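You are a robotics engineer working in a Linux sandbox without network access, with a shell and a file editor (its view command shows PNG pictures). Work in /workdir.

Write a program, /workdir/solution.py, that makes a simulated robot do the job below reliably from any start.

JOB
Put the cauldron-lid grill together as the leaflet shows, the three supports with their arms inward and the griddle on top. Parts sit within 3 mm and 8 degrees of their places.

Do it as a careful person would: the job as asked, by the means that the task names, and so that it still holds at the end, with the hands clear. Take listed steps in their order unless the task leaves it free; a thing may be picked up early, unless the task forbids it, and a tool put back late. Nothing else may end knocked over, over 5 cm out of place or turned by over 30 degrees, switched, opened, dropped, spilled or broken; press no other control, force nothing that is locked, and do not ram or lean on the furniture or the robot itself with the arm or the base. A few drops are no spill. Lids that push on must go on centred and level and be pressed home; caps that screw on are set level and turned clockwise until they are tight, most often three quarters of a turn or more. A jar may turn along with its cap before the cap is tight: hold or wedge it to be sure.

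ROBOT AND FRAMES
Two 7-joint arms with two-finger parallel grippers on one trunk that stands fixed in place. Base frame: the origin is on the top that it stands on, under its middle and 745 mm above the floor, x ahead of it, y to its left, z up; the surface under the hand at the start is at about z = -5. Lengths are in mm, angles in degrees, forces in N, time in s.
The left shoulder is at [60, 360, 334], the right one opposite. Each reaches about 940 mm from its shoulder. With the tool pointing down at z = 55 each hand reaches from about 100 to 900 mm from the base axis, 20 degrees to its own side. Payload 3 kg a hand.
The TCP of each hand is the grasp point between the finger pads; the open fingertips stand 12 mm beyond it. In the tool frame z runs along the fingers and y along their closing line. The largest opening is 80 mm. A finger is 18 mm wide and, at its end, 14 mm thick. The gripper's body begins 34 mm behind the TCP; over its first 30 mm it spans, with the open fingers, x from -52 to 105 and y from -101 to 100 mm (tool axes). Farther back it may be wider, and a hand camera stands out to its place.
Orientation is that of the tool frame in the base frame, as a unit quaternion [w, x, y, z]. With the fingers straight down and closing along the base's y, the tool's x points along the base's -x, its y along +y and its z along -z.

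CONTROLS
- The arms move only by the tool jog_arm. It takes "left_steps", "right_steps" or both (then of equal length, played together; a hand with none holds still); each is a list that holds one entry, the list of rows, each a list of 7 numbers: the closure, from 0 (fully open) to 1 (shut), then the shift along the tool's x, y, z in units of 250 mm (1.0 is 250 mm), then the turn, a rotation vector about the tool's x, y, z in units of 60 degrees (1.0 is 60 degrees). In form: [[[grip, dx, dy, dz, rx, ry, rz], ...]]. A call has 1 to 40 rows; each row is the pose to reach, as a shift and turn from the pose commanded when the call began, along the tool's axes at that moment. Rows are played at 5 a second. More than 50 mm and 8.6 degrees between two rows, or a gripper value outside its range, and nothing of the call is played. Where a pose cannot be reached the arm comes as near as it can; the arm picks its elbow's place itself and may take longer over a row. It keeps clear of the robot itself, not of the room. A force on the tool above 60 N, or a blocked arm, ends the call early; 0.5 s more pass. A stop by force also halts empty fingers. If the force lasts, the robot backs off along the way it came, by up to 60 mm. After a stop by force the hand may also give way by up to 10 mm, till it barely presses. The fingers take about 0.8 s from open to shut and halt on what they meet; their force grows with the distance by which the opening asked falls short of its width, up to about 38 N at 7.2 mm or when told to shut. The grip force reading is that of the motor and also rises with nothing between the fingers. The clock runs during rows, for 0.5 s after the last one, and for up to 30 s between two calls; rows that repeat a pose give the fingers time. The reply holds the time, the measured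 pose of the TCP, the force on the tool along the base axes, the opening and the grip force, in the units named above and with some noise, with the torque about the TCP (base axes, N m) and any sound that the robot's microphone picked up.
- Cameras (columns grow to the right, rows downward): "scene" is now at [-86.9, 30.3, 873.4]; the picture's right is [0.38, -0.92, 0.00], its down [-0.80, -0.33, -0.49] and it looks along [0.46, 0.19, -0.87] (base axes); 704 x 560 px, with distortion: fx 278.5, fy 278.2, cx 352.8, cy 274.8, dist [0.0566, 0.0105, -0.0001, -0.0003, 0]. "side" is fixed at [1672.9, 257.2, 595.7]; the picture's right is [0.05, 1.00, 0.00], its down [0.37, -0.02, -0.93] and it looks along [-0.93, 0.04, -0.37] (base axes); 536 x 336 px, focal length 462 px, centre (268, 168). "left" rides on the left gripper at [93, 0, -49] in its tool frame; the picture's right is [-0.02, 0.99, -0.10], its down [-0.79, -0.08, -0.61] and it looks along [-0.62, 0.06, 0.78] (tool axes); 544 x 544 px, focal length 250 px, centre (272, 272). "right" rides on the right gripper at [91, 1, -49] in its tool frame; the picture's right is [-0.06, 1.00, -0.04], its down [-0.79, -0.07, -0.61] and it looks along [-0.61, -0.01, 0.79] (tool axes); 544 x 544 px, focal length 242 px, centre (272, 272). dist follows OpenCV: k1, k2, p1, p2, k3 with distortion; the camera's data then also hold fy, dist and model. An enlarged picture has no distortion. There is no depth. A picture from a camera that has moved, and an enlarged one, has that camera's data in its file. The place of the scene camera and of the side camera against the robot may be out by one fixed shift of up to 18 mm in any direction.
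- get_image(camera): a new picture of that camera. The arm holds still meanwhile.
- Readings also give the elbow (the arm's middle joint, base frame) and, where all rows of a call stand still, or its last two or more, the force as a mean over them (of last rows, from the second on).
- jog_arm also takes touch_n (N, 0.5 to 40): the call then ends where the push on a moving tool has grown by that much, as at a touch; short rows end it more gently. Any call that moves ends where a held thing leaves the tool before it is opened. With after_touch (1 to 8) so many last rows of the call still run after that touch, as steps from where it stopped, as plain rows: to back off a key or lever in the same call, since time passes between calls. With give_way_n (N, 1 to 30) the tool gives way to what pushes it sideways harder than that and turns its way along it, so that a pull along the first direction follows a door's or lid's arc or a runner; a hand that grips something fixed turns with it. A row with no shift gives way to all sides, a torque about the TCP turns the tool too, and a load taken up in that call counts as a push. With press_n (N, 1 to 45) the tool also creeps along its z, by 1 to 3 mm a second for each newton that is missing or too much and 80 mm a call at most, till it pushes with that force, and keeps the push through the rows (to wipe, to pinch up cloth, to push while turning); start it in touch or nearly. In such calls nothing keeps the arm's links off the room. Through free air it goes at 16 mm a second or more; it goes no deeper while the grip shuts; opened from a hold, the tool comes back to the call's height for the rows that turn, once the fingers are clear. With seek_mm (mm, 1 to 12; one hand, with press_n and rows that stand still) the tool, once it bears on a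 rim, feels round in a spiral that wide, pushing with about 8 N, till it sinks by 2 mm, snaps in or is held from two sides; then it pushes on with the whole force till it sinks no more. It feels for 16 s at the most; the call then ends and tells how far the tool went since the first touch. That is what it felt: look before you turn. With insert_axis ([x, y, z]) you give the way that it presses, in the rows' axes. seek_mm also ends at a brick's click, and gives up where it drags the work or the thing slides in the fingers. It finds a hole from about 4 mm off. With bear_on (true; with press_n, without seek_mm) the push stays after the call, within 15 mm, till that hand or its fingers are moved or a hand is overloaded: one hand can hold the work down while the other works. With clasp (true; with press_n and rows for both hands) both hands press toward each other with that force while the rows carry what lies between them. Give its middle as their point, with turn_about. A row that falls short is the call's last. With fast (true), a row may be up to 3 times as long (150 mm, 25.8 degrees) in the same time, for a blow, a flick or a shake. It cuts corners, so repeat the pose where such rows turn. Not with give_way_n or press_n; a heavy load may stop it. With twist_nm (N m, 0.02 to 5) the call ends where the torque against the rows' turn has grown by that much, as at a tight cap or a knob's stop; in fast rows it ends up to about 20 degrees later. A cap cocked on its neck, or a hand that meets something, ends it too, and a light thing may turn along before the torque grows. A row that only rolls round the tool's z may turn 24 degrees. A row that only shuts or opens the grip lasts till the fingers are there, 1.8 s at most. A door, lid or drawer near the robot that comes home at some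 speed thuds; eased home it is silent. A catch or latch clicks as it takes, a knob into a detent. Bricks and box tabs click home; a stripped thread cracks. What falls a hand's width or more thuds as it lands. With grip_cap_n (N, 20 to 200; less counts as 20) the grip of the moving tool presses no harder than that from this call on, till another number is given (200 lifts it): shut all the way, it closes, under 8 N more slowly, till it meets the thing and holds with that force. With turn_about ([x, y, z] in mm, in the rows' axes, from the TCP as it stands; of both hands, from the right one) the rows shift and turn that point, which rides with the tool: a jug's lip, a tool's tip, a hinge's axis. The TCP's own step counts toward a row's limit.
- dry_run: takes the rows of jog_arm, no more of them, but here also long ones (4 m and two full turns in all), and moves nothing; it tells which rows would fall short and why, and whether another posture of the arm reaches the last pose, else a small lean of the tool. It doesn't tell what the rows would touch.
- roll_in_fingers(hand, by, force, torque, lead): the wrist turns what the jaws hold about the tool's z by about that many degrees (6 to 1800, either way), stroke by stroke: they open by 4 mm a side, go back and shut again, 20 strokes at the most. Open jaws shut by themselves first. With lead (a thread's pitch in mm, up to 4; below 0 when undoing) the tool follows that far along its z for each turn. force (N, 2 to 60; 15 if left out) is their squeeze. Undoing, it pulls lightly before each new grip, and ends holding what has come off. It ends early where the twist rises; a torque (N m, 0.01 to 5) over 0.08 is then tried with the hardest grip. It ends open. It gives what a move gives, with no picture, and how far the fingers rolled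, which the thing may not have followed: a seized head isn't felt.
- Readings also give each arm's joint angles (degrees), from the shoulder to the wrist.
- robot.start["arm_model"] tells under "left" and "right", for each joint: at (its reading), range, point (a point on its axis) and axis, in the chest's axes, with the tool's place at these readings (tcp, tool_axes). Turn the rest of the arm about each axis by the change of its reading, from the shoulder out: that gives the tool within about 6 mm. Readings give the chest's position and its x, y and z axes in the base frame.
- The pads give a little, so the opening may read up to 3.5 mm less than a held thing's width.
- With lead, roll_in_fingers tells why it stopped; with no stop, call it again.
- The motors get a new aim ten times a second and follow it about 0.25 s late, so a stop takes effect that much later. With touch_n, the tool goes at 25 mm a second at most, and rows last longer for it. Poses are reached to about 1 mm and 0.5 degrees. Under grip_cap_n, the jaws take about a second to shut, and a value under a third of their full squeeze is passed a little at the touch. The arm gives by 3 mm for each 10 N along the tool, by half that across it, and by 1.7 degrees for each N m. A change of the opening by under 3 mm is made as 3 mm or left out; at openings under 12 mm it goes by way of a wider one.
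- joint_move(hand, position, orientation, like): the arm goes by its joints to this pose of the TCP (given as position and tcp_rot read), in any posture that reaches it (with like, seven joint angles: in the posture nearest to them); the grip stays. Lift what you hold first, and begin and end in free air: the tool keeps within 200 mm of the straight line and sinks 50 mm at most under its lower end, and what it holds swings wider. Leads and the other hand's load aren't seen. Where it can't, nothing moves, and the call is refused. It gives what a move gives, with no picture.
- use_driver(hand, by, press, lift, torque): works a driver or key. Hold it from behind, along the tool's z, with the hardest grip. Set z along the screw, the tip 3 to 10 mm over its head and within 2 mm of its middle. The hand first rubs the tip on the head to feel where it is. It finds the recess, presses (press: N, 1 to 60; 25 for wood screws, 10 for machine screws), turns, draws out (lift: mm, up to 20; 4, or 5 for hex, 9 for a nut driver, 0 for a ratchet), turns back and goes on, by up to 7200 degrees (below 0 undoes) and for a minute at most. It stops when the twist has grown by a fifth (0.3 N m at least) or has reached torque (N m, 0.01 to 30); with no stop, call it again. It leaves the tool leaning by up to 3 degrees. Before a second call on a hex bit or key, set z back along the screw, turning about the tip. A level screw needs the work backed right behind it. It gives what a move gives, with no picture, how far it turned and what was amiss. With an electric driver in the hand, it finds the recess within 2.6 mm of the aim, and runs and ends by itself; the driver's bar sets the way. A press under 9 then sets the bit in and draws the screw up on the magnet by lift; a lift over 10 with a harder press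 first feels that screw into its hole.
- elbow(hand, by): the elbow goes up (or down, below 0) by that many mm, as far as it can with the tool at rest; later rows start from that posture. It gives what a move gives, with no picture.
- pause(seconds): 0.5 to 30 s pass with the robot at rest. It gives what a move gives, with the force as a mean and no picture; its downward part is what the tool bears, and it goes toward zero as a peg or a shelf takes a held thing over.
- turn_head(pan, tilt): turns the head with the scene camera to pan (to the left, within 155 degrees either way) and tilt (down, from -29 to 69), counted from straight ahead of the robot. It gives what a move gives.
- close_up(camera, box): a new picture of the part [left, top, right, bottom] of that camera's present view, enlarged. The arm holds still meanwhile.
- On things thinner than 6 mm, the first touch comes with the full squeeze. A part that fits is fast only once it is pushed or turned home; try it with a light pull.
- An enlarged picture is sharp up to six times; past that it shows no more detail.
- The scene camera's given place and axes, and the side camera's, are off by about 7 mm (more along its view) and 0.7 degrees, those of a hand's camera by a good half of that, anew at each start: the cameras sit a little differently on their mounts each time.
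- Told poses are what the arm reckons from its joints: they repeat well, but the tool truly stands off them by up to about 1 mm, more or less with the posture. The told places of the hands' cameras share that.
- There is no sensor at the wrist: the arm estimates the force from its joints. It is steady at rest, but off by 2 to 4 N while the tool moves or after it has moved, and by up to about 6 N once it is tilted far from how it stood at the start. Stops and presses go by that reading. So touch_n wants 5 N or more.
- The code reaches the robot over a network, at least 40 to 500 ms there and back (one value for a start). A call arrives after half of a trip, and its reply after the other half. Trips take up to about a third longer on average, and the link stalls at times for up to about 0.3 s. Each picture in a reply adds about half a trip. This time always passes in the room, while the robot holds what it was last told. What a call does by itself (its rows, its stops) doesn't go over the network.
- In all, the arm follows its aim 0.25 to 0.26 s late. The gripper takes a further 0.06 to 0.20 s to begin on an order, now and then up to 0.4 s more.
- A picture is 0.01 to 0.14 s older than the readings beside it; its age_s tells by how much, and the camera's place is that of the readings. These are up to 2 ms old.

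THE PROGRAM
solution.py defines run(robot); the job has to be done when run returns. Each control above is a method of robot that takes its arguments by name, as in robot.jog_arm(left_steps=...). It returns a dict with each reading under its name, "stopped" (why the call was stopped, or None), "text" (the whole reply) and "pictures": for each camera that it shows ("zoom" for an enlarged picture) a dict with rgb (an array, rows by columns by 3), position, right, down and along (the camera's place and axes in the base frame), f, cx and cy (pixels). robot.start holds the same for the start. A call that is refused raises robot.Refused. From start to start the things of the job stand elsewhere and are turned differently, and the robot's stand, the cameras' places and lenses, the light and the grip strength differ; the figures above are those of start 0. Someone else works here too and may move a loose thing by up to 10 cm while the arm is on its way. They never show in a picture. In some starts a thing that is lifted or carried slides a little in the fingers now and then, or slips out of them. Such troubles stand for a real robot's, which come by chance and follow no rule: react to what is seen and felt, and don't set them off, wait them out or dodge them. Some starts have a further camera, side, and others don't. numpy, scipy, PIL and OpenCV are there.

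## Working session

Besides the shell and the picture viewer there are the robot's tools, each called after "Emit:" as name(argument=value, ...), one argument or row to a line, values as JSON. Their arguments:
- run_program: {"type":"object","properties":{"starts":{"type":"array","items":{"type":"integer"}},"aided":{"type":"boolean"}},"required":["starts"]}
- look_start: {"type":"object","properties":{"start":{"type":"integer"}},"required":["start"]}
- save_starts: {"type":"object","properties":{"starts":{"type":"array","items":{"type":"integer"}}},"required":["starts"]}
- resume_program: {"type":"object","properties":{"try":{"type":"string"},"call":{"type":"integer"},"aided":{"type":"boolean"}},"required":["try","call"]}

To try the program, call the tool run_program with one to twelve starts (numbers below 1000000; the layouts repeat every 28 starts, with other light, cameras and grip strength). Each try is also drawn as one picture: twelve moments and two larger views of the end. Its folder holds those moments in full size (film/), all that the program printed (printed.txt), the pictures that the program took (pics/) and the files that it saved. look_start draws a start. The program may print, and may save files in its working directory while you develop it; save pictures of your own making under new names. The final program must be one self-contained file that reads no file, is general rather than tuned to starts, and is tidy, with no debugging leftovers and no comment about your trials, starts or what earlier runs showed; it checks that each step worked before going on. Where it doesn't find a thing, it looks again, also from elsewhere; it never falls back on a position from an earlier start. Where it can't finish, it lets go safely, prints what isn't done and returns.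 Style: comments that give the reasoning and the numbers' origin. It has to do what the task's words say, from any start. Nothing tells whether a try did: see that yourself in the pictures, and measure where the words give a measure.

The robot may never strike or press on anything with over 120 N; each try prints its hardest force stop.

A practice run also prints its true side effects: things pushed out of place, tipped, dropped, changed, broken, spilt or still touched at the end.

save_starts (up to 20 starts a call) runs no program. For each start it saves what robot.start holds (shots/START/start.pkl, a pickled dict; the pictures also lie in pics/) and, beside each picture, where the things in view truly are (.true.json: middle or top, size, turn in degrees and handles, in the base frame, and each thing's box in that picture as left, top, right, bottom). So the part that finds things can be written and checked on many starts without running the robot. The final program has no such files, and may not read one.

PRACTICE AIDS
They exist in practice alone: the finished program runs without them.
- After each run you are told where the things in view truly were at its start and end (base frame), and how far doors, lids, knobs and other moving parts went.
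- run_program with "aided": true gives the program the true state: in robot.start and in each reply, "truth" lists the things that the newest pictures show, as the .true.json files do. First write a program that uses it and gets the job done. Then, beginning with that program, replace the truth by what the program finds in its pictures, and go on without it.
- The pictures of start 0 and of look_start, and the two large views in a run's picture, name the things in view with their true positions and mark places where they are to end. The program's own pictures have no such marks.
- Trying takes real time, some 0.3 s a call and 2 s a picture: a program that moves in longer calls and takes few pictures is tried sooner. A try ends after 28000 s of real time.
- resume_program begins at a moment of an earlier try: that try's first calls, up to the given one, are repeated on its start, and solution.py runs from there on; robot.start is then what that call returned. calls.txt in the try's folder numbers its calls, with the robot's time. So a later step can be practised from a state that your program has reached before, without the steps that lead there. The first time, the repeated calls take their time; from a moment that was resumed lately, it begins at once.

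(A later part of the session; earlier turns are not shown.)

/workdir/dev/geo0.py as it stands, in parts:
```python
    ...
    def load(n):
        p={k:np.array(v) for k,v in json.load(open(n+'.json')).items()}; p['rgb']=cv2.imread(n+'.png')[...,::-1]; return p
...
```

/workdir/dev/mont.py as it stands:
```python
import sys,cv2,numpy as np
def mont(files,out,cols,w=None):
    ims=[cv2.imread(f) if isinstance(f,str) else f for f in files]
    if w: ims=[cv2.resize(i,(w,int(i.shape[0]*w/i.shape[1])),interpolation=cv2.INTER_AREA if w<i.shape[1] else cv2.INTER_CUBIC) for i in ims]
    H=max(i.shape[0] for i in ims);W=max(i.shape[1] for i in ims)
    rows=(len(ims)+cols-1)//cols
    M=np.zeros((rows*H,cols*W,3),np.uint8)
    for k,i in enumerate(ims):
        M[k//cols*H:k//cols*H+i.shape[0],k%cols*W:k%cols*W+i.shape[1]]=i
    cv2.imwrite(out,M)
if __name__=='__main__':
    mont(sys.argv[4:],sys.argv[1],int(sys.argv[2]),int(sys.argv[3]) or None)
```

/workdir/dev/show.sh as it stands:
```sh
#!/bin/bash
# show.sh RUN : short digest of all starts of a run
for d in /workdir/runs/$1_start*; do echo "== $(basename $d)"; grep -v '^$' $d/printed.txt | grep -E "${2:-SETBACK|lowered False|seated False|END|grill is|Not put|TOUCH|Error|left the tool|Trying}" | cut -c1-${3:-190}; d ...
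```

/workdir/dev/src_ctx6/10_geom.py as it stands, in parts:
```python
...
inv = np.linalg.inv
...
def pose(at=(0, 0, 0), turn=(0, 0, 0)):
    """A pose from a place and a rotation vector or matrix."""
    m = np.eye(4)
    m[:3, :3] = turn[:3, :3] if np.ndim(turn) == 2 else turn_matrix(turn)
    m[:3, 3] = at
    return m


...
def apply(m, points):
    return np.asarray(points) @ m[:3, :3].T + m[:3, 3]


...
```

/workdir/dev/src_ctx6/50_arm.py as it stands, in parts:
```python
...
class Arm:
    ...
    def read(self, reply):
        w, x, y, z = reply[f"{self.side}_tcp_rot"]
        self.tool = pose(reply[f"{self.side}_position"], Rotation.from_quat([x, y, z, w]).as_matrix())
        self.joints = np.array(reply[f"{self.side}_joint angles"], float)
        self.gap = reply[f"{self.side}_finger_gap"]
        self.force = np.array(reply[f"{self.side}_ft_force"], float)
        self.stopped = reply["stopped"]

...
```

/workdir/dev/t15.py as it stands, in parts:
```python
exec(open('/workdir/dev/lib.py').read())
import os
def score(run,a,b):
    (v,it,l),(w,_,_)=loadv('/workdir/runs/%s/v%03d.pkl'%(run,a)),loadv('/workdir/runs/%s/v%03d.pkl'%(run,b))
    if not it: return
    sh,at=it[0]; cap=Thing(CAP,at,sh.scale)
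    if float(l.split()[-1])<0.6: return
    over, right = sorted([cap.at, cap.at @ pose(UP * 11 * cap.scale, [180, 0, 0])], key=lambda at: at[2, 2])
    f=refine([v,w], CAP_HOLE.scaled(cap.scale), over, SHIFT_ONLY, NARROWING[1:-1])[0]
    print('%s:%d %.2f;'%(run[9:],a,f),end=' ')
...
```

Emit:
run_program(
  starts=[14,20,23,24,0,22],
  aided=true,
)

```text
start 14: the program ran to its end; ended at 1245 s after 836 calls; force stops 0; side effects: none; picture: runs/030_start14/film.png
truly, at the start (base frame, mm): grill body middle [376.0, -204.0, 35.0], turned -38.0 degrees; drip pan middle [134.0, -110.0, 12.0], turned -114.0 degrees; burner head middle [415.0, -375.0, 22.0], turned -131.0 degrees; flame ring middle [579.0, -426.0, 7.0], turned 178.0 degrees; burner cap middle [607.0, -509.0, 7.0], turned -13.0 degrees; lid support middle [212.0, 59.0, 50.0], turned 52.0 degrees; lid support middle [256.0, 24.0, 50.0], turned 52.0 degrees; lid support middle [300.0, -10.0, 50.0], turned 52.0 degrees; cauldron lid griddle middle [680.0, -308.0, 27.0], turned -45.0 degrees; grill leaflet middle [741.0, -71.0, 115.0], turned -39.0 degrees; burner parts board middle [599.0, -345.0, -5.0], turned -36.0 degrees
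truly, at the end (base frame, mm): grill body middle [376.0, -204.0, 35.0], turned -38.0 degrees; drip pan middle [379.0, -200.0, 52.0], turned -76.0 degrees; burner head middle [378.0, -200.0, 83.0], turned -117.0 degrees; flame ring middle [379.0, -200.0, 95.0], turned -79.0 degrees; burner cap middle [378.0, -200.0, 108.0], turned 88.0 degrees; lid support middle [424.0, -143.0, 91.0], turned 52.0 degrees; lid support middle [304.0, -190.0, 91.0], turned 172.0 degrees; lid support middle [406.0, -270.0, 91.0], turned -68.0 degrees; cauldron lid griddle middle [378.0, -202.0, 157.0], turned 52.0 degrees

start 20: the program ran to its end; ended at 1297 s after 921 calls; force stops 0; side effects: none; picture: runs/030_start20/film.png
truly, at the start (base frame, mm): grill body middle [424.0, 202.0, 40.0], turned 41.0 degrees; drip pan middle [281.0, -14.0, 17.0], turned 81.0 degrees; burner head middle [599.0, 214.0, 27.0], turned -158.0 degrees; flame ring middle [680.0, 270.0, 13.0], turned -168.0 degrees; burner cap middle [723.0, 384.0, 13.0], turned 112.0 degrees; lid support middle [109.0, 119.0, 55.0], turned 128.0 degrees; lid support middle [153.0, 153.0, 55.0], turned 128.0 degrees; lid support middle [197.0, 187.0, 55.0], turned 128.0 degrees; cauldron lid griddle middle [604.0, 439.0, 32.0], turned 132.0 degrees; grill leaflet middle [477.0, 609.0, 121.0], turned 35.0 degrees
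truly, at the end (base frame, mm): grill body middle [423.0, 202.0, 40.0], turned 41.0 degrees; drip pan middle [420.0, 205.0, 58.0], turned 78.0 degrees; burner head middle [421.0, 205.0, 88.0], turned -145.0 degrees; flame ring middle [420.0, 206.0, 100.0], turned 174.0 degrees; burner cap middle [420.0, 205.0, 113.0], turned -44.0 degrees; lid support middle [371.0, 261.0, 96.0], turned 131.0 degrees; lid support middle [397.0, 134.0, 96.0], turned -109.0 degrees; lid support middle [494.0, 219.0, 96.0], turned 12.0 degrees; cauldron lid griddle middle [420.0, 204.0, 162.0], turned 97.0 degrees

start 23: the program ran to its end; ended at 1272 s after 833 calls; force stops 0; side effects: none; picture: runs/030_start23/film.png
truly, at the start (base frame, mm): grill body middle [517.0, 84.0, 34.0], turned 19.0 degrees; drip pan middle [273.0, -33.0, 11.0], turned 82.0 degrees; burner head middle [784.0, 74.0, 26.0], turned -161.0 degrees; flame ring middle [670.0, 178.0, 8.0], turned -133.0 degrees; burner cap middle [721.0, 95.0, 8.0], turned -11.0 degrees; lid support middle [207.0, 141.0, 48.0], turned 91.0 degrees; lid support middle [261.0, 142.0, 48.0], turned 91.0 degrees; lid support middle [315.0, 143.0, 48.0], turned 91.0 degrees; cauldron lid griddle middle [831.0, 219.0, 27.0], turned 161.0 degrees; burner parts board middle [785.0, 152.0, -4.0], turned 16.0 degrees; grill leaflet middle [662.0, 450.0, 125.0], turned 14.0 degrees; grill parts board middle [262.0, 55.0, 4.0], turned 1.0 degrees
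truly, at the end (base frame, mm): grill body middle [517.0, 84.0, 34.0], turned 19.0 degrees; drip pan middle [516.0, 87.0, 51.0], turned 116.0 degrees; burner head middle [515.0, 88.0, 80.0], turned -171.0 degrees; flame ring middle [516.0, 88.0, 92.0], turned -144.0 degrees; burner cap middle [515.0, 88.0, 105.0], turned 17.0 degrees; lid support middle [492.0, 156.0, 88.0], turned 110.0 degrees; lid support middle [469.0, 33.0, 88.0], turned -131.0 degrees; lid support middle [587.0, 74.0, 88.0], turned -11.0 degrees; cauldron lid griddle middle [517.0, 88.0, 152.0], turned 135.0 degrees

start 24: the program ran to its end; ended at 1448 s after 912 calls; force stops 0; side effects: none; picture: runs/030_start24/film.png
truly, at the start (base frame, mm): grill body middle [455.0, 56.0, 40.0], turned 6.0 degrees; drip pan middle [193.0, -11.0, 17.0], turned 27.0 degrees; burner head middle [651.0, 49.0, 30.0], turned 61.0 degrees; flame ring middle [723.0, 63.0, 11.0], turned 89.0 degrees; burner cap middle [796.0, 89.0, 11.0], turned 45.0 degrees; lid support middle [123.0, 126.0, 56.0], turned 101.0 degrees; lid support middle [180.0, 137.0, 56.0], turned 101.0 degrees; lid support middle [237.0, 148.0, 56.0], turned 101.0 degrees; cauldron lid griddle middle [691.0, 206.0, 31.0], turned 4.0 degrees; grill leaflet middle [588.0, 407.0, 121.0], turned 12.0 degrees; burner parts board middle [694.0, 153.0, -1.0], turned 18.0 degrees
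truly, at the end (base frame, mm): grill body middle [455.0, 56.0, 40.0], turned 6.0 degrees; drip pan middle [455.0, 60.0, 59.0], turned 62.0 degrees; burner head middle [455.0, 60.0, 91.0], turned 52.0 degrees; flame ring middle [455.0, 61.0, 103.0], turned 80.0 degrees; burner cap middle [455.0, 60.0, 117.0], turned 42.0 degrees; lid support middle [447.0, 137.0, 99.0], turned 96.0 degrees; lid support middle [526.0, 29.0, 99.0], turned -24.0 degrees; lid support middle [393.0, 15.0, 98.0], turned -144.0 degrees; cauldron lid griddle middle [456.0, 61.0, 168.0], turned -20.0 degrees

start 0: the program ran to its end; ended at 954 s after 589 calls; force stops 0; side effects: none; picture: runs/030_start0/film.png
truly, at the start (base frame, mm): grill body middle [425.0, 184.0, 40.0], turned 26.0 degrees; drip pan middle [240.0, 50.0, 17.0], turned -163.0 degrees; burner head middle [590.0, 319.0, 31.0], turned -103.0 degrees; flame ring middle [688.0, 266.0, 12.0], turned 143.0 degrees; burner cap middle [777.0, 342.0, 11.0], turned 14.0 degrees; lid support middle [87.0, 114.0, 55.0], turned 128.0 degrees; lid support middle [132.0, 150.0, 55.0], turned 128.0 degrees; lid support middle [176.0, 185.0, 55.0], turned 128.0 degrees; cauldron lid griddle middle [593.0, 474.0, 32.0], turned 85.0 degrees; grill leaflet middle [395.0, 565.0, 121.0], turned 34.0 degrees; burner parts board middle [619.0, 360.0, 0.0], turned 34.0 degrees
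truly, at the end (base frame, mm): grill body middle [425.0, 184.0, 40.0], turned 26.0 degrees; drip pan middle [423.0, 188.0, 58.0], turned 177.0 degrees; burner head middle [424.0, 188.0, 89.0], turned -126.0 degrees; flame ring middle [424.0, 189.0, 101.0], turned 124.0 degrees; burner cap middle [424.0, 189.0, 115.0], turned -157.0 degrees; lid support middle [64.0, 39.0, 7.0], turned -171.0 degrees; lid support middle [390.0, 255.0, 97.0], turned 116.0 degrees; lid support middle [497.0, 183.0, 96.0], turned -4.0 degrees; cauldron lid griddle middle [593.0, 474.0, 32.0], turned 85.0 degrees

start 22: the program ran to its end; ended at 1184 s after 871 calls; force stops 0; side effects: none; picture: runs/030_start22/film.png
truly, at the start (base frame, mm): grill body middle [510.0, 120.0, 37.0], turned -174.0 degrees; drip pan middle [798.0, 253.0, 13.0], turned 157.0 degrees; burner head middle [289.0, 161.0, 27.0], turned 54.0 degrees; flame ring middle [214.0, 158.0, 8.0], turned 99.0 degrees; burner cap middle [145.0, 94.0, 8.0], turned -141.0 degrees; lid support middle [871.0, 90.0, 53.0], turned -80.0 degrees; lid support middle [813.0, 79.0, 53.0], turned -80.0 degrees; lid support middle [756.0, 68.0, 53.0], turned -80.0 degrees; cauldron lid griddle middle [257.0, -10.0, 28.0], turned 176.0 degrees; grill leaflet middle [419.0, -205.0, 113.0], turned -164.0 degrees
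truly, at the end (base frame, mm): grill body middle [510.0, 120.0, 37.0], turned -174.0 degrees; drip pan middle [511.0, 116.0, 56.0], turned 133.0 degrees; burner head middle [510.0, 116.0, 87.0], turned 30.0 degrees; flame ring middle [511.0, 115.0, 100.0], turned 59.0 degrees; burner cap middle [510.0, 115.0, 114.0], turned 43.0 degrees; lid support middle [518.0, 38.0, 96.0], turned -84.0 degrees; lid support middle [438.0, 148.0, 96.0], turned 156.0 degrees; lid support middle [574.0, 161.0, 96.0], turned 36.0 degrees; cauldron lid griddle middle [511.0, 115.0, 165.0], turned 166.0 degrees
```

```bash
cd /workdir; dev/show.sh 030 "SETBACK|lowered False|seated False|END|grill is|Not put|Error|PASS|FORCED| plan " 150
```

```text
== 030_start0
[ 378]  plan drip pan right cost 7.8 width 37.1 pitch -0 yaw -105 seat [0. 0. 0.] [  0.  -0. -45.]
[ 462]  plan burner head left cost 8.2 width 55.7 pitch -0 yaw -120 seat [ 0.  -0.  16.5] [ -0.   0. -45.]
[ 534]  plan flame ring left cost 9.3 width 55.7 pitch -0 yaw -60 seat [-0.   -0.   47.55] [  0.   0. -45.]
[ 605]  plan burner cap left cost 21.3 width 58.8 pitch -10 yaw 33 seat [ 0.    0.   60.96] [  0.  -0. -75.]
[ 689]  plan lid support right cost 42.7 width 12.4 pitch -10 yaw 128 seat [ 0.   90.77  0.  ] [-0.  0. 90.]
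[ 705] FORCED DROP
[ 705] SETBACK the lid support is not in the fingers
[ 730]  plan lid support right cost 29.0 width 12.4 pitch -0 yaw 128 seat [ 0.   90.77  0.  ] [ 0.  0. 90.]
[ 747] FORCED DROP
[ 747] SETBACK the lid support is not in the fingers
[ 767]  plan lid support right cost 29.2 width 12.4 pitch -0 yaw 128 seat [ 0.   90.77  0.  ] [ 0.  0. 90.]
[ 932]  plan lid support left cost 50.9 width 12.4 pitch -35 yaw -45 seat [ 78.61 -45.39  -0.  ] [ -0.  -0. -30.]
[1114] SETBACK neither hand can take the lid support as it lies
[1131] SETBACK neither hand can take the lid support as it lies
[1150] SETBACK neither hand can take the lid support as it lies
[1167] SETBACK neither hand can take the lid support as it lies
[1183] SETBACK neither hand can take the lid support as it lies
[1199] SETBACK neither hand can take the lid support as it lies
Not put on: lid support, griddle.
[1206] END cpu 242
== 030_start14
[ 371]  plan drip pan left cost 11.2 width 36.6 pitch -0 yaw 180 seat [0. 0. 0.] [ 0.  0. 75.]
[ 456]  plan burner head left cost 31.2 width 54.9 pitch -0 yaw 141 seat [ 0.   -0.   16.28] [  0.   0. -60.]
[ 541]  plan flame ring right cost 25.8 width 54.9 pitch -10 yaw 90 seat [ 0.  -0.  46.9] [ -0.   0. 150.]
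[ 614]  plan burner cap right cost 24.0 width 58.0 pitch -10 yaw 150 seat [-0.   -0.   60.12] [ 0.  0. 90.]
[ 629]  PASS ON burner cap
[ 672]  PASSED
[ 672] FORCED FLIP
[ 685] SETBACK the burner cap is not in the fingers
[ 750]  plan burner cap left cost 9.7 width 58.0 pitch 0 yaw 105 seat [-247.3   -78.    -27.31] [-170.22  -58.23   -0.25]
[ 750]  plan burner cap right cost 28.2 width 58.0 pitch 20 yaw -120 seat [-0.   -0.   60.12] [  0.  -0. -60.]
[ 767]  PASS ON burner cap
[ 813]  PASSED
[ 879]  plan lid support right cost 26.5 width 12.2 pitch -0 yaw 53 seat [ 0.   89.52  0.  ] [ 0.  0. 90.]
[ 893] FORCED DROP
[ 893] SETBACK the lid support is not in the fingers
[ 921]  plan lid support left cost 34.8 width 12.2 pitch -0 yaw -128 seat [ 0.   89.52  0.  ] [ 0. -0. 90.]
[ 937] FORCED DROP
[ 937] SETBACK the lid support is not in the fingers
[ 964]  plan lid support right cost 32.1 width 12.2 pitch -0 yaw 52 seat [ 0.   89.52  0.  ] [ 0.  0. 90.]
[1131] SETBACK neither hand can take the lid support as it lies
[1149]  plan lid support left cost 19.7 width 12.2 pitch -0 yaw -129 seat [-77.53 -44.76   0.  ] [  -0.    0. -150.]
[1272]  plan lid support right cost 49.6 width 14.9 pitch -80 yaw -171 seat [-191.75  100.31  -36.44] [ -40.2  -102.63  102.75]
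[1272]  plan lid support left cost 3.2 width 12.2 pitch -0 yaw 99 seat [ 77.53 -44.76   0.  ] [  0.   0. -30.]
[1290]  PASS ON lid support
[1332]  PASSED
[1408]  plan griddle right cost 18.9 width 28.5 pitch -10 yaw 105 seat [ 0.   -0.   89.01] [ -0.   0. 135.]
The grill is together.
[1487] END cpu 231
== 030_start20
[ 359]  plan drip pan right cost 7.0 width 36.6 pitch -0 yaw -120 seat [ 0. -0. -0.] [ -0.   0. -45.]
[ 442]  plan burner head right cost 17.6 width 54.9 pitch 10 yaw 44 seat [-0.   -0.   16.27] [ -0.   0. -30.]
[ 523]  plan flame ring left cost 14.7 width 54.9 pitch -0 yaw -120 seat [ 0.    0.   46.88] [  0.   0. -60.]
[ 597]  plan burner cap left cost 18.6 width 58.0 pitch 10 yaw -30 seat [ 0.   0.  60.1] [  0.  -0. -75.]
[ 617]  PASS ON burner cap
[ 661]  PASSED
[ 661] FORCED FLIP
[ 675] SETBACK the burner cap is not in the fingers
[ 740]  plan burner cap left cost 1.9 width 58.0 pitch 0 yaw 135 seat [-249.02  -70.6   -26.89] [-168.31   63.32   -0.73]
[ 740]  plan burner cap right cost 8.1 width 58.0 pitch -0 yaw -90 seat [ 0.   0.  60.1] [ -0.   0. -75.]
[ 758]  PASS ON burner cap
[ 803]  PASSED
[ 865]  plan lid support right cost 35.2 width 12.2 pitch 10 yaw 127 seat [ 0.   89.49 -0.  ] [-0. -0. 90.]
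[ 881] FORCED DROP
[ 881] SETBACK the lid support is not in the fingers
[ 901]  plan lid support right cost 42.2 width 12.2 pitch -10 yaw 127 seat [ 0.   89.49  0.  ] [-0.  0. 90.]
[ 916] FORCED DROP
[ 916] SETBACK the lid support is not in the fingers
[ 936]  plan lid support right cost 43.7 width 12.2 pitch -0 yaw 127 seat [ 0.   89.49  0.  ] [ 0.  0. 90.]
[1022]  plan lid support right cost 34.1 width 12.2 pitch -10 yaw 127 seat [ 77.5  -44.75   0.  ] [  0.   0. -30.]
[1222]  plan lid support right cost 41.8 width 14.8 pitch 80 yaw 158 seat [-218.71  143.27  -34.36] [88.31 20.63 21.21]
[1222]  plan lid support left cost 87.6 width 44.7 pitch -0 yaw -111 seat [-77.5  -44.75   0.  ] [   0.    0. -150.]
[1231] SETBACK the right hand did not arrive (stopped in row 9 (right hand): the force on the tool changed by as much as was asked; the commanded pose
[1362]  plan lid support right cost 125.9 width 14.8 pitch -90 yaw -19 seat [-284.76   93.6   -34.07] [87.9  23.46 24.05]
[1362]  plan lid support left cost 10.3 width 12.2 pitch -0 yaw 71 seat [-77.5  -44.75   0.  ] [   0.   -0. -150.]
[1379]  PASS ON lid support
[1423]  PASSED
[1493]  plan griddle left cost 8.9 width 28.5 pitch -0 yaw -60 seat [-0.   -0.   88.99] [  0.   0. -75.]
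The grill is together.
[1552] END cpu 245
== 030_start22
[ 379]  plan drip pan left cost 5.3 width 38.4 pitch -0 yaw -105 seat [-0. -0.  0.] [  0.   0. 150.]
[ 465]  plan burner head right cost 4.9 width 57.6 pitch -0 yaw -150 seat [ 0.    0.   17.07] [ -0.   0. 150.]
[ 538]  plan flame ring right cost 6.0 width 57.6 pitch -0 yaw -120 seat [-0.   -0.   49.19] [ -0.  -0. 135.]
[ 616]  plan burner cap right cost 18.0 width 60.8 pitch -10 yaw 180 seat [ 0.    0.   63.07] [  0.  -0. 135.]
[ 632]  PASS ON burner cap
[ 676]  PASSED
[ 676] FORCED FLIP
[ 689] SETBACK the burner cap is not in the fingers
[ 755]  plan burner cap right cost 6.6 width 60.8 pitch 0 yaw 34 seat [216.16 -67.96 -28.61] [-166.85  -66.44    0.06]
[ 755]  plan burner cap left cost 8.2 width 60.8 pitch -0 yaw 79 seat [ 0.   -0.   63.07] [ 0. -0. -0.]
[ 770]  PASS ON burner cap
[ 809]  PASSED
[ 861]  plan lid support left cost 28.2 width 12.8 pitch -0 yaw -80 seat [ 0.   93.91  0.  ] [ 0.  0. 90.]
[ 876] FORCED DROP
[ 876] SETBACK the lid support is not in the fingers
[ 892]  plan lid support left cost 71.3 width 12.8 pitch 20 yaw 101 seat [ 81.32 -46.95   0.  ] [  0.  -0. -30.]
[ 907] FORCED DROP
[ 907] SETBACK the lid support is not in the fingers
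[ 925]  plan lid support left cost 106.9 width 47.0 pitch 20 yaw -167 seat [ 0.   93.91  0.  ] [ 0. -0. 90.]
[1051] SETBACK neither hand can take the lid support as it lies
[1068]  plan lid support left cost 20.1 width 12.8 pitch -10 yaw -79 seat [ 81.32 -46.95   0.  ] [  0.   0. -30.]
[1175]  plan lid support left cost 43.7 width 15.6 pitch -80 yaw 78 seat [-247.34   83.83  -19.28] [ -18.09 -127.41  107.25]
[1175]  plan lid support right cost 4.3 width 12.8 pitch -0 yaw -12 seat [-81.32 -46.95   0.  ] [   0.   -0. -150.]
[1190]  PASS ON lid support
[1239]  PASSED
[1314]  plan griddle right cost 7.0 width 29.9 pitch -0 yaw -30 seat [ 0.    0.   93.37] [ -0.  -0. 165.]
[1381]  seated False [-1.3  1.2  0.7] tilt 0.2 yaw 165
[1381] SETBACK the griddle doesn't sit right
[1392]  seated False [-1.4  1.2  0.6] tilt 0.2 yaw 166
[1395]  plan griddle right cost 1.5 width 29.9 pitch -0 yaw -39 seat [ 0.    0.   93.37] [ -0.  -0. 165.]
The grill is together.
[1470] END cpu 241
== 030_start23
[ 391]  plan drip pan left cost 6.0 width 35.4 pitch -0 yaw -161 seat [0. 0. 0.] [ 0. -0. 15.]
[ 469]  plan burner head left cost 7.5 width 53.1 pitch -0 yaw 15 seat [-0.   -0.   15.73] [ -0.   0. -30.]
[ 546]  plan flame ring left cost 7.3 width 53.1 pitch -0 yaw -180 seat [ 0.   -0.   45.33] [  0.   0. -30.]
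[ 620]  plan burner cap left cost 6.0 width 56.1 pitch -0 yaw 180 seat [ 0.   -0.   58.12] [  0.   0. -30.]
[ 636]  PASS ON burner cap
[ 685]  PASSED
[ 685] FORCED FLIP
[ 700] SETBACK the burner cap is not in the fingers
[ 766]  plan burner cap left cost 1.6 width 56.1 pitch 0 yaw -153 seat [-269.33  -33.93  -25.96] [-161.33   79.37   -0.13]
[ 766]  plan burner cap right cost 8.2 width 56.1 pitch -0 yaw -48 seat [ 0.    0.   58.12] [-0.  0.  0.]
[ 783]  PASS ON burner cap
[ 828]  PASSED
[ 888]  plan lid support right cost 27.1 width 11.8 pitch -0 yaw 90 seat [ 0.   86.54  0.  ] [ 0.  0. 90.]
[ 903] FORCED DROP
[ 903] SETBACK the lid support is not in the fingers
[ 921]  plan lid support right cost 44.2 width 11.8 pitch -10 yaw 91 seat [ 0.   86.54  0.  ] [-0.  0. 90.]
[ 936] FORCED DROP
[ 936] SETBACK the lid support is not in the fingers
[ 957]  plan lid support right cost 47.6 width 11.8 pitch 10 yaw 91 seat [ 0.   86.54 -0.  ] [-0. -0. 90.]
[1149]  plan lid support left cost 43.9 width 11.8 pitch -42 yaw -89 seat [ 74.94 -43.27   0.  ] [ -0.  -0. -30.]
[1367]  plan lid support right cost 37.1 width 14.4 pitch -80 yaw -109 seat [-223.16  152.09  -18.13] [ -37.93 -114.82   94.48]
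[1367]  plan lid support left cost 3.9 width 11.8 pitch -0 yaw -19 seat [-74.94 -43.27   0.  ] [  -0.    0. -150.]
[1385]  PASS ON lid support
[1430]  PASSED
[1510]  plan griddle left cost 1.7 width 27.5 pitch -0 yaw 60 seat [-0.    0.   86.05] [ -0.   0. -45.]
The grill is together.
[1581] END cpu 306
== 030_start24
[ 386]  plan drip pan left cost 18.5 width 38.0 pitch 10 yaw -45 seat [-0.  0.  0.] [ 0.  0. 30.]
[ 468]  plan burner head left cost 5.3 width 57.0 pitch -0 yaw 165 seat [-0.   -0.   16.88] [ -0.   0. -15.]
[ 546]  plan flame ring left cost 7.9 width 57.0 pitch -0 yaw 60 seat [-0.    0.   48.63] [ -0.   0. -15.]
[ 634]  plan burner cap left cost 11.3 width 60.1 pitch -0 yaw -15 seat [ 0.   -0.   62.34] [  0.   0. -30.]
[ 651]  PASS ON burner cap
[ 690]  PASSED
[ 690] FORCED FLIP
[ 703] SETBACK the burner cap is not in the fingers
[ 788]  plan burner cap left cost 16.6 width 60.1 pitch -10 yaw -45 seat [-267.01  -42.91  -27.05] [179.27  -8.9    0.02]
[ 788]  plan burner cap right cost 8.2 width 60.1 pitch -0 yaw -90 seat [-0.    0.   62.34] [  0.   0. -45.]
[ 807]  PASS ON burner cap
[ 855]  PASSED
[ 919]  plan lid support right cost 23.2 width 12.7 pitch -0 yaw 101 seat [ 0.   92.83  0.  ] [ 0.  0. 90.]
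[ 935] FORCED DROP
[ 935] SETBACK the lid support is not in the fingers
[ 958]  plan lid support right cost 32.5 width 12.7 pitch -0 yaw 102 seat [ 0.   92.83  0.  ] [ 0.  0. 90.]
[ 976] FORCED DROP
[ 976] SETBACK the lid support is not in the fingers
[1000]  plan lid support right cost 44.7 width 12.7 pitch -0 yaw 101 seat [ 0.   92.83  0.  ] [ 0.  0. 90.]
[1225]  plan lid support left cost 167.3 width 15.4 pitch -90 yaw -59 seat [-202.59  121.33  -19.5 ] [98.06 20.1  20.38]
[1225]  plan lid support right cost 1.8 width 12.7 pitch -0 yaw -149 seat [-80.39 -46.41   0.  ] [  -0.    0. -150.]
[1243]  PASS ON lid support
[1288]  PASSED
[1451]  plan lid support right cost 39.8 width 15.4 pitch -80 yaw -111 seat [-269.41  112.83  -19.39] [ -26.74 -121.6   102.11]
[1451]  plan lid support left cost 4.0 width 12.7 pitch -0 yaw 159 seat [ 80.39 -46.41   0.  ] [  0.   0. -30.]
[1470]  PASS ON lid support
[1516]  PASSED
[1591]  plan griddle left cost 1.4 width 29.5 pitch -0 yaw -0 seat [ 0.   0.  92.3] [  0.   0. -30.]
The grill is together.
[1653] END cpu 247
```

View /workdir/runs/030_start0/film.png

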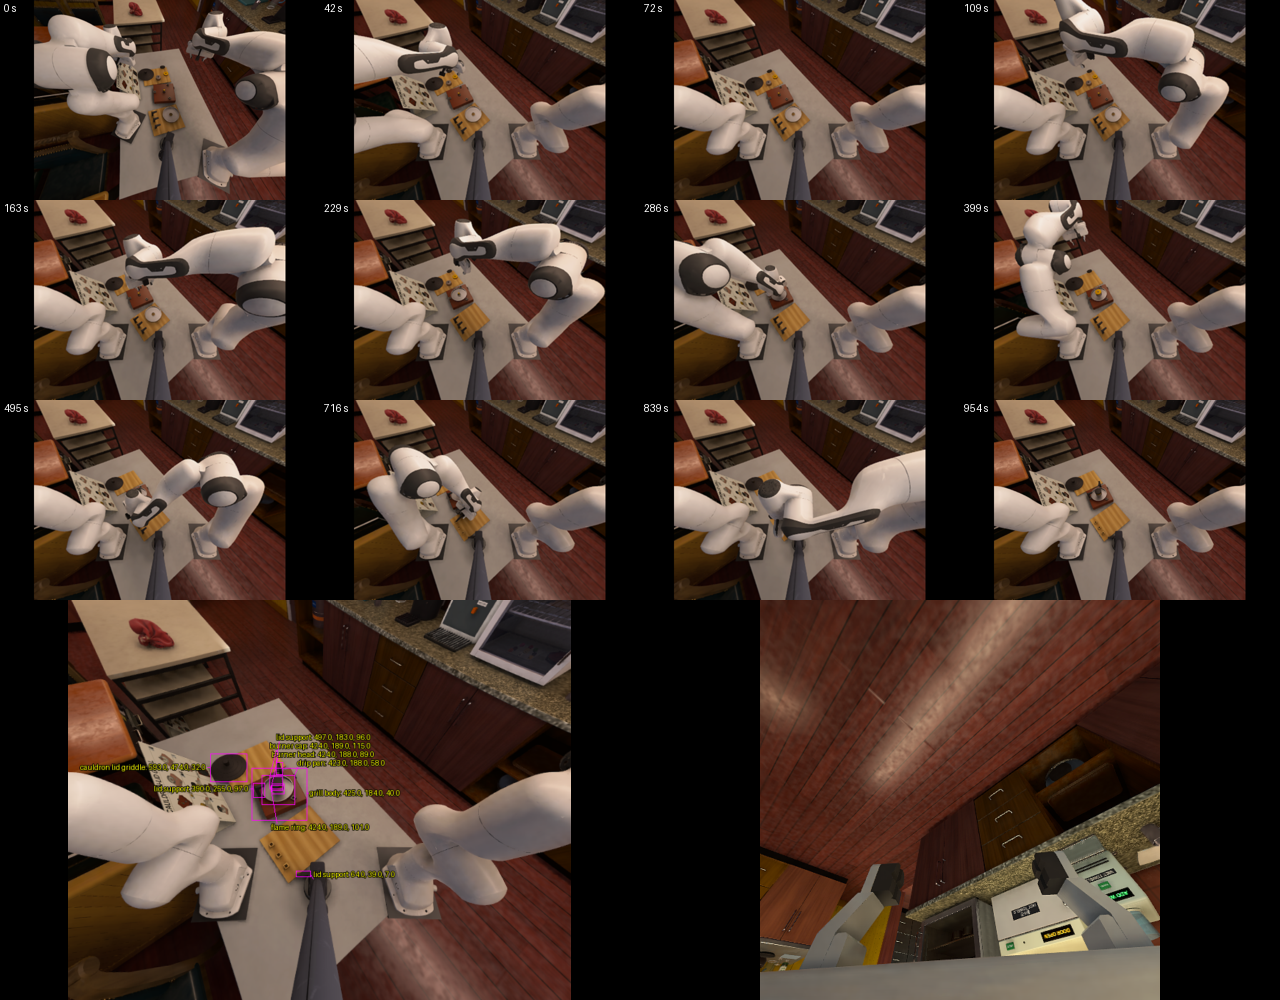

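```bash
cd /workdir && grep -v '^$' runs/028_start113/printed.txt | grep -E "STEP|lowered|held|fit|SETBACK|seated|calibrated| plan" | cut -c1-150
```

```text
[   1] STEP drip pan
[  79] calibrated left [-0.95  0.89  4.78] [0.17 0.11 0.37] body [434.67 153.15  42.59] [ -0.15  -0.05 131.43] 0.9745
[ 131] calibrated right [-4.22 -0.37  8.66] [ 0.08  0.62 -0.13] body [434.9  152.33  43.07] [ -0.23   0.03 132.18] 0.9756
[ 150]   fit scene [] found 0.71 [ 0.63  0.2  -0.94] [ 0.04 -0.08  0.01] 
[ 150]   fit scene [] found 0.71 [-0.02 -0.    0.02] [-0. -0. -0.] 
[ 355]  plan drip pan left cost 8.9 width 35.1 pitch -0 yaw 105 seat [ 0. -0.  0.] [ -0.   0. -90.]
[ 359]   fit sight_body [4] found 0.77 [-0.51  0.91 -0.63] [-0.06  0.01 -0.72] 
[ 366]   fit pick [5] found 0.75 [0.29 0.45 0.1 ] [ 0.01  0.01 -0.  ] like 0.93
[ 376]   held drip pan 6 first 0.69 best 0.69 [-0.41 -0.58 -0.41] [-0.43 -0.33  0.  ]
[ 382]   held drip pan 7 first 0.74 best 0.74 [-0.01 -0.04  0.04] [-0.03 -0.02  0.  ]
[ 387]   held drip pan 8 first 0.76 best 0.76 [0.01 0.01 0.  ] [ 0.01  0.03 -0.  ]
[ 396]   lowered True [0.2 0.6 0.3]
[ 410]  seated True [-1.1 -0.7  0.4] tilt 1.1 yaw -0
[ 412] STEP burner head
[ 427]  plan burner head left cost 4.6 width 52.7 pitch -0 yaw -180 seat [-0.   -0.   15.61] [  -0.   -0. -150.]
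[ 432]   fit pick [13] found 0.73 [-0.66 -0.05 -1.58] [-0.  0. -0.] like 1.05
[ 442]   held burner head 14 first 0.72 best 0.72 [-0.76 -0.57 -0.41] [-0.65  0.06  0.  ]
[ 447]   held burner head 15 first 0.73 best 0.73 [ 0.03  0.03 -0.03] [-0.06  0.01 -0.  ]
[ 448]   fit sight_body [16] found 0.75 [ 0.02  0.41 -0.3 ] [-0.01 -0.    0.01] 
[ 451]   held burner head 17 first 0.72 best 0.72 [ 0.03 -0.01 -0.01] [-0.    0.01  0.  ]
[ 451]   fit aim [18] found 0.82 [-0.23 -0.02  0.38] [-0. -0. -0.] 
[ 458]   lowered False [ 0.7  0.2 19.7]
[ 462]   held burner head 19 first 0.72 best 0.72 [0.01 0.01 0.  ] [ 0.05 -0.37 -0.  ]
[ 462]   fit aim [20] found 0.82 [-0.06  0.01  0.27] [-0.  0.  0.] 
[ 472]   lowered True [-0.6  0.2 -0. ]
[ 485]  seated True [-1.   0.2  0.2] tilt 0.2 yaw 0
[ 487] STEP flame ring
[ 501]  plan flame ring left cost 5.7 width 52.7 pitch -0 yaw -180 seat [ 0.    0.   44.98] [  -0.   -0. -165.]
[ 506]   fit pick [25] found 0.89 [-0.3   0.12 -1.04] [-0.  0. -0.] like 1.27
[ 515]   held flame ring 26 first 0.92 best 0.92 [-1.86 -0.54 -0.06] [-0.36 -0.69 -0.01]
[ 521]   held flame ring 27 first 0.93 best 0.93 [-0.08  0.02  0.04] [-0.1  -0.12 -0.  ]
[ 522]   fit sight_body [28] found 0.77 [0.07 0.18 0.26] [-0.02  0.04  0.03] 
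[ 526]   held flame ring 29 first 0.90 best 0.90 [-0.03 -0.01  0.02] [0.03 0.03 0.  ]
[ 526]   fit aim [30] found 0.61 [-0.46  0.11 -0.8 ] [-0. -0.  0.] 
[ 536]   lowered True [-0.1  0.2  0.2]
[ 550]  seated True [-1.7  0.9 -0. ] tilt 0.2 yaw -165
[ 552] STEP burner cap
[ 569]  plan burner cap left cost 10.8 width 55.6 pitch -0 yaw -120 seat [-0.   -0.   57.66] [   0.    0. -165.]
[ 574]   fit pick [35] found 0.83 [-1.06 -1.11 -0.99] [ 0. -0.  0.] like 1.21
[ 586]   held burner cap 36 first 0.75 best 0.75 [-0.14 -0.47 -1.  ] [-0.1   0.49 -0.  ]
[ 591]   held burner cap 37 first 0.82 best 0.82 [-0.02 -0.08  0.03] [-0.11  0.02  0.  ]
[ 591]   fit sight_body [38] found 0.81 [-0.04 -0.32  0.14] [ 0.   -0.   -0.03] 
[ 596]   held burner cap 39 first 0.77 best 0.77 [-0.01 -0.02  0.01] [-0.04 -0.02  0.  ]
[ 597]   fit aim [40] found 0.70 [-0.27  0.26 -0.36] [0. 0. 0.] 
[ 606]   lowered False [-0.3 -0.   5.6]
[ 610]   held burner cap 41 first 0.76 best 0.76 [-0.01 -0.    0.  ] [-0.02 -0.01  0.  ]
[ 611]   fit aim [42] found 0.64 [-0.31  0.17 -0.52] [0. 0. 0.] 
[ 618]   lowered False [0.9 0.1 6.4]
[ 622]   held burner cap 43 first 0.77 best 0.77 [ 0.09  0.   -0.03] [ 0.02 -0.41 -0.  ]
[ 623]   fit aim [44] found 0.63 [-0.46 -0.18 -0.47] [0. 0. 0.] 
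[ 630]   lowered False [ 0.7 -0.4  6.1]
[ 635]   held burner cap 45 first 0.79 best 0.79 [ 0.01 -0.01  0.04] [-0.06 -0.33 -0.  ]
[ 635]   fit aim [46] found 0.66 [-0.19 -0.08 -0.48] [0. 0. 0.] 
[ 645]   lowered True [-0.4 -0.  -0.2]
[ 658]  seated True [-0.7 -0.   0.2] tilt 1.4 yaw -165
[ 659] STEP lid support
[ 685]  plan lid support right cost 33.4 width 11.7 pitch -0 yaw 133 seat [ 74.35 -42.93   0.  ] [  0.   0. -30.]
[ 691]   fit pick [51] found 0.89 [-0.44  0.54 -0.14] [ 0.   -0.   -0.46] like 1.36
[ 701]   held lid support 52 first 0.78 best 0.78 [-0.3   0.06 -0.65] [-0.06 -0.01 -0.12]
[ 707]   held lid support 53 first 0.78 best 0.78 [-0.17 -0.02  0.06] [-0.03 -0.02 -0.17]
[ 707]   fit sight_body [54] found 0.85 [ 1.22 -1.2   0.49] [0.02 0.02 0.68] 
[ 715]   held lid support 55 first 0.81 best 0.81 [-0.02  0.   -0.01] [-0.01  0.03 -0.07]
[ 716]   fit aim [56] found 0.86 [-0.26  0.27  0.25] [ 0. -0.  0.] 
[ 727]   lowered True [-0.1  0.2  0.3]
[ 743]  seated True [ 0.2 -0.4  0.9] tilt 0.6 yaw -0
[ 744] STEP lid support
[ 763]  plan lid support right cost 62.8 width 11.7 pitch 28 yaw 132 seat [-74.35 -42.93   0.  ] [  -0.   -0. -150.]
[ 768]   fit pick [61] found 0.81 [ 0.33  0.05 -0.47] [0.   0.   0.14] like 1.29
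[ 779]   held lid support 62 first 0.87 best 0.87 [-1.42 -0.04  0.97] [ 0.02  0.79 -0.12]
[ 793]   held lid support 63 first 0.79 best 0.79 [-0.01  0.02 -0.04] [ 0.04  0.28 -0.07]
[ 793]   fit sight_body [64] found 0.76 [-0.17  0.13 -0.3 ] [ 0.06 -0.03 -0.06] 
[ 802]   held lid support 65 first 0.77 best 0.77 [0.08 0.02 0.08] [-0.01  0.4  -0.03]
[ 802]   fit aim [66] found 0.87 [-0.36 -0.38 -0.12] [ 0.  0. -0.] 
[ 813]   lowered True [-0.8  0.4  0.6]
[ 830]  seated True [-0.1 -0.4  0.2] tilt 3.8 yaw 0
[ 832] STEP lid support
[ 846]  plan lid support right cost 103.3 width 42.9 pitch -0 yaw 43 seat [ 0.   85.85  0.  ] [ 0.  0. 90.]
[ 857]   fit pick [71] found 0.82 [ 0.09  0.45 -0.28] [-0.   -0.   -0.12] like 1.23
[ 866]   held lid support 72 first 0.60 best 0.60 [ 0.61 -0.26 -0.3 ] [-0.7   0.35 -0.01]
[ 874]   held lid support 73 first 0.64 best 0.64 [ 0.1  -0.09 -0.09] [-0.1   0.07 -0.11]
[ 874]   fit sight_body [74] found 0.82 [-0.43 -0.16  0.34] [ 0.04 -0.01  0.02] 
[ 881]   held lid support 75 first 0.67 best 0.67 [ 0.01 -0.08 -0.04] [-0.09  0.08 -0.11]
[ 882]   fit aim [76] found 0.84 [-0.34  0.16  0.02] [0. 0. 0.] 
[ 890]   lowered True [-0.1 -0.2  0.4]
[ 904]  seated True [0.9 0.2 0.9] tilt 4.2 yaw -0
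[ 907] STEP griddle
[ 930]  plan griddle left cost 1.6 width 27.3 pitch -0 yaw -120 seat [ 0.   -0.   85.37] [   0.    0. -165.]
[ 932]   fit sight_body [81] found 0.75 [-0.25  0.5  -0.9 ] [-0.02  0.   -0.72] 
[ 938]   fit pick [82] found 0.64 [-0.52 -0.18 -0.37] [-0.02  0.01 -0.  ] like 1.13
[ 946]   held griddle 83 first 0.60 best 0.60 [-0.16 -0.38  0.26] [ 0.14 -1.03  0.  ]
[ 954]   held griddle 84 first 0.57 best 0.57 [ 0.91 -0.02 -0.  ] [-0.01 -0.63 -0.  ]
[ 964]   held griddle 85 first 0.56 best 0.57 [-0.07  0.04  0.02] [0.03 0.01 0.  ]
[ 978]   lowered False [-1.1 -0.2  6.3]
[ 986]   held griddle 86 first 0.54 best 0.57 [-0.37 -0.03 -0.03] [-0.23  2.94 -0.  ]
[ 999]   lowered False [ 0.1 -0.4  6.2]
[1006]   held griddle 87 first 0.55 best 0.55 [-1.15 -0.02  0.06] [-0.12  3.45 -0.01]
[1018]   lowered False [-0.7 -0.4  6.1]
[1025]   held griddle 88 first 0.54 best 0.54 [-1.    0.04 -0.19] [-0.29  3.5   0.03]
[1035]   lowered True [ 0.3 -0.7  1.1]
[1048]  seated False [-1.4  1.2  0.7] tilt 0.1 yaw -164
[1048] SETBACK the griddle doesn't sit right
[1049] STEP griddle
[1058]  seated False [-1.8  1.2  0.5] tilt 0.1 yaw -164
[1061]  plan griddle left cost 1.5 width 27.3 pitch -0 yaw 177 seat [ 0.    0.   85.37] [   0.   -0. -165.]
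[1063]   fit sight_body [93] found 0.75 [-0.12  0.03 -0.08] [-0.01 -0.    0.01] 
[1068]   fit pick [94] found 0.49 [-0.32  0.62 -0.4 ] [-0.01  0.01 -0.  ] like 0.96
[1082]   held griddle 95 first 0.54 best 0.56 [ 0.86 -0.23 -0.16] [-0.29 -1.29 -0.  ]
[1090]   held griddle 96 first 0.55 best 0.57 [-0.   -0.06  0.05] [-0.04 -0.04 -0.  ]
[1098]   held griddle 97 first 0.56 best 0.58 [ 0.07  0.05 -0.07] [ 0.03 -0.21  0.  ]
[1111]   lowered False [0.1 0.1 5. ]
[1119]   held griddle 98 first 0.54 best 0.57 [-0.42 -0.    0.02] [-0.08  2.78  0.  ]
[1128]   lowered True [-0.2 -0.   0.9]
[1141]  seated True [-0.6  0.8  0.6] tilt 0.2 yaw -0
```

```bash
cd /workdir && cat > dev/t16.py <<'E'
exec(open('/workdir/dev/lib.py').read())
import os
for d in sorted(glob.glob('/workdir/runs/0[23]*_start*')):
    if not os.path.exists(d+'/printed.txt') or int(os.path.basename(d)[:3])<int(sys.argv[1]): continue
    L=open(d+'/printed.txt').read()
    if 'STEP griddle' not in L: continue
    S=L[L.index('STEP lid support'):L.index('STEP griddle')]; G=L[L.index('STEP griddle'):]
    tilts=re.findall(r'seated True .* tilt ([\d.]+)',S)
    o=''
    for m in re.finditer(r'lowered (\w)\w+ \[.* ([-\d.]+) ?\]|find griddle \[\d+, (\d+)\].*\n(?:.*polished.*\n)?.* seated (\w)\w+ (\[.*\])',G):
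        if m[1]: o+=' %s%s'%(m[1],m[2])
        else:
            T=pickle.load(open(d+'/v%03d.pkl'%int(m[3]),'rb')).get('truth') or []
            b=[t for t in T if t['name']=='grill body']; g=[t for t in T if 'griddle' in t['name']]
            tr=''
            if b and g:
                B=pose(b[0]['centre'],[0,0,b[0]['yaw']])@pose([0,4.0*b[0]['size'][1]/208,0]); tr=apply(inv(B),g[0]['centre'])[:2].round(1)
            o+=' | %s %s true %s |'%(m[4],m[5],tr)
    print(os.path.basename(d).replace('_start',':'),' '.join(tilts),o)
E
python3 dev/t16.py 22
```

```text
022:20 0.1 0.1 3.9  T0. | T [-1.   0.3  0.6] true [-1.1  0.8] |
023:19 0.7 4.1 1.2  T0.4 | T [-0.2  0.2  0.4] true [ 0.7 -0.1] |
023:25 0.1 1.2 0.1  T1.2 | T [ 0.7 -1.5  0.3] true [ 0.7 -0.8] |
023:27 1.3 1.0 3.9  T1. | T [-0.6 -0.5 -0. ] true [ 0.4 -1.1] |
023:36 1.3 4.2 0.4  T0.1 | T [-0.5  1.  -0.6] true [-1.6  1.6] |
023:47 2.9 0.4 0.8  T0.8 | T [-0.5 -0.4  0.7] true [-0.5 -0.9] |
023:53 4.1 1.3 4.1  T1. | T [-0.4  1.3 -0.1] true [0.3 0.6] |
024:14 3.9 3.9 4.1  T0.2 | T [-0.2 -0.4  0.5] true [-0.3 -0.5] |
024:15 4.0 4.1 3.7  T0.8 | T [ 0.6 -0.3  0.6] true [0.7 0.3] |
024:21 0.8 4.2 4.1  F4.9 T0.1 | T [-0.1  0.9 -0.3] true [-0.2  1.1] |
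024:25 3.9 0.8 0.9  T1.2 | T [ 0.6 -0.4  0.6] true [ 0.7 -0.8] |
024:26 4.2 4.1 1.3  T0.8 | T [-0.7 -0.9 -0.3] true [-1.8 -1.6] |
024:6 4.2 0.9 3.7  T0.8 | T [ 0.8 -1.3  0.9] true [ 0.3 -2.1] |
024:8 0.5 0.8 3.9  T0.5 | T [-0.4 -0.2  0.2] true [-0.3 -0.2] |
025:100 1.5 4.3 4.0  T0.4 | T [-1.4 -0.1  0.3] true [-1.7 -0.2] |
025:101 0.3 4.0 4.0  T0.1 | T [ 0.1 -0.8 -0.2] true [ 0.2 -0.9] |
025:102 0.2 4.0 0.2  T0.5 | T [0.4 0.8 0.2] true [0.9 1.1] |
025:103 0.9 0.9 1.1  T0.5 | T [-0.7 -0.9  0.5] true [-0.5 -0.9] |
025:104 0.8 0.5 0.4  T0.2 | T [-0.4 -0.2  0.4] true [ 0.5 -0.5] |
025:106 0.2 0.1 4.2  T0.8 | T [ 0.2 -0.   0.2] true [ 0.3 -1.3] |
025:107 3.8 0.2 0.2  T0.8 | T [0.  0.2 0.2] true [0.4 0.2] |
028:112 4.4 0.7 0.1  T0.6 | T [-0.2 -0.2  0.2] true [ 0.9 -0.1] |
028:113 0.6 3.8 4.2  F6.3 F6.2 F6.1 T1.1 | F [-1.4  1.2  0.7] true [-1.6  0.3] | | F [-1.8  1.2  0.5] true [-1.6  0.3] | F5. T0.9 | T [-0.6  0.8  0.6] true [-0.2  0.3] |
028:114 0.6 0.3 1.0  T0.5 | T [ 0.4 -0.3  0. ] true [ 0.4 -0.1] |
028:115 3.8 4.4 0.6  T0.9 | F [-1.8  0.2 -0.2] true [-0.6  0.8] | | T [-1.6  0.3  0.3] true [-0.6  0.8] |
028:116 0.5 1.0 3.8  T0.3 | F [0.6 1.8 0.1] true [0.8 2. ] | | F [0.5 1.8 0.1] true [0.8 2. ] | T0.9 | T [0.8 1.1 0.1] true [1.2 0. ] |
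028:117 0.7 3.9 3.8  T0.6 | T [ 0.4 -0.3  0.5] true [-0.1 -0.1] |
028:119 4.3 3.9 4.2  T0.7 | T [0.5 1.  0.3] true [1.5 0.9] |
030:14 1.6 3.9 0.8  T-0.1 | T [ 0.5 -1.2  0.4] true [ 0.3 -1.3] |
030:20 4.0 1.2 0.1  T0.2 | T [-0.3  0.2  1. ] true [-1.  -0.6] |
030:22 3.8 0.2 2.2  T1.1 | F [-1.3  1.2  0.7] true [-0.5  0.8] | | F [-1.4  1.2  0.6] true [-0.5  0.8] | T1.1 | T [-1.2  0.8  0.3] true [-0.5  0.8] |
030:23 0.1 4.0 0.8  T0.6 | T [ 1.3 -0.   0.4] true [ 1.3 -0.1] |
030:24 0.8 4.3 4.4  T0.1 | T [ 1.2  0.6 -0.2] true [1.5 0.6] |
```

```bash
cd /workdir && grep -l Traceback runs/0[123]*_start*/printed.txt | tr '\n' ' '; echo; grep -h "fit scene" runs/0[23]*_start*/printed.txt | awk '{print $7}' | sort -n | head -3 | tr '\n' ' '; echo; grep -h "fit sight_body" runs/0[23]*_start*/printed.txt | sed 's/.*found //' | awk '{print $1}' | sort -n | head -12 | tr '\n' ' '; echo; grep -h "  held " runs/0[23]*_start*/printed.txt | sed 's/.*held \([a-z ]*\) [0-9]* first .* best \([0-9.]*\).*/\2 \1/' | sort -n | head -14 | tr '\n' ';'; echo;  grep -h "fit pick" runs/0[23]*_start*/printed.txt | sed 's/.*like //' | sort -n | head -24 | tr '\n' ' '; awk 'length>120{print FILENAME": "FNR}' src/*.py; grep -h SETBACK runs/02[458]_start*/printed.txt runs/030*/printed.txt | sed 's/.*SETBACK //; s/row [0-9]*//; s/left\|right/X/g' | cut -c1-110 | sort | uniq -c | sort -rn
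```

```text
runs/010_start22/printed.txt runs/018_start11/printed.txt 
[-0.3 0.67 0.67 
0.67 0.67 0.68 0.68 0.69 0.69 0.70 0.70 0.70 0.70 0.71 0.71 
0.51 burner cap;0.51 griddle;0.51 griddle;0.51 griddle;0.51 griddle;0.52 burner cap;0.52 griddle;0.52 griddle;0.52 griddle;0.52 griddle;0.53 griddle;0.53 griddle;0.53 griddle;0.53 griddle;
0.09 0.09 0.12 0.14 0.15 0.18 0.20 0.21 0.31 0.69 0.71 0.77 0.78 0.79 0.80 0.80 0.80 0.80 0.81 0.81 0.81 0.81 0.81 0.82      13 the lid support is not in the fingers
      8 the burner cap is not in the fingers
      8 the X hand did not arrive (stopped in  (X hand): the held thing X the tool; the commanded pose is now the meas
      8 neither hand can take the lid support as it lies
      6 neither hand can take the burner head as it lies
      5 the burner cap doesn't go down into its place
      4 the griddle doesn't sit X
      4 neither hand can take the burner cap as it lies
      3 the drip pan is not in the fingers
      3 the X hand did not arrive (stopped in  (X hand): the force on the tool changed by as much as was asked; the co
      2 the burner cap doesn't sit X
      1 the lid support doesn't sit X
      1 the griddle is not in the fingers
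      1 the flame ring has moved
      1 the burner head has moved
      1 the burner cap has moved
```

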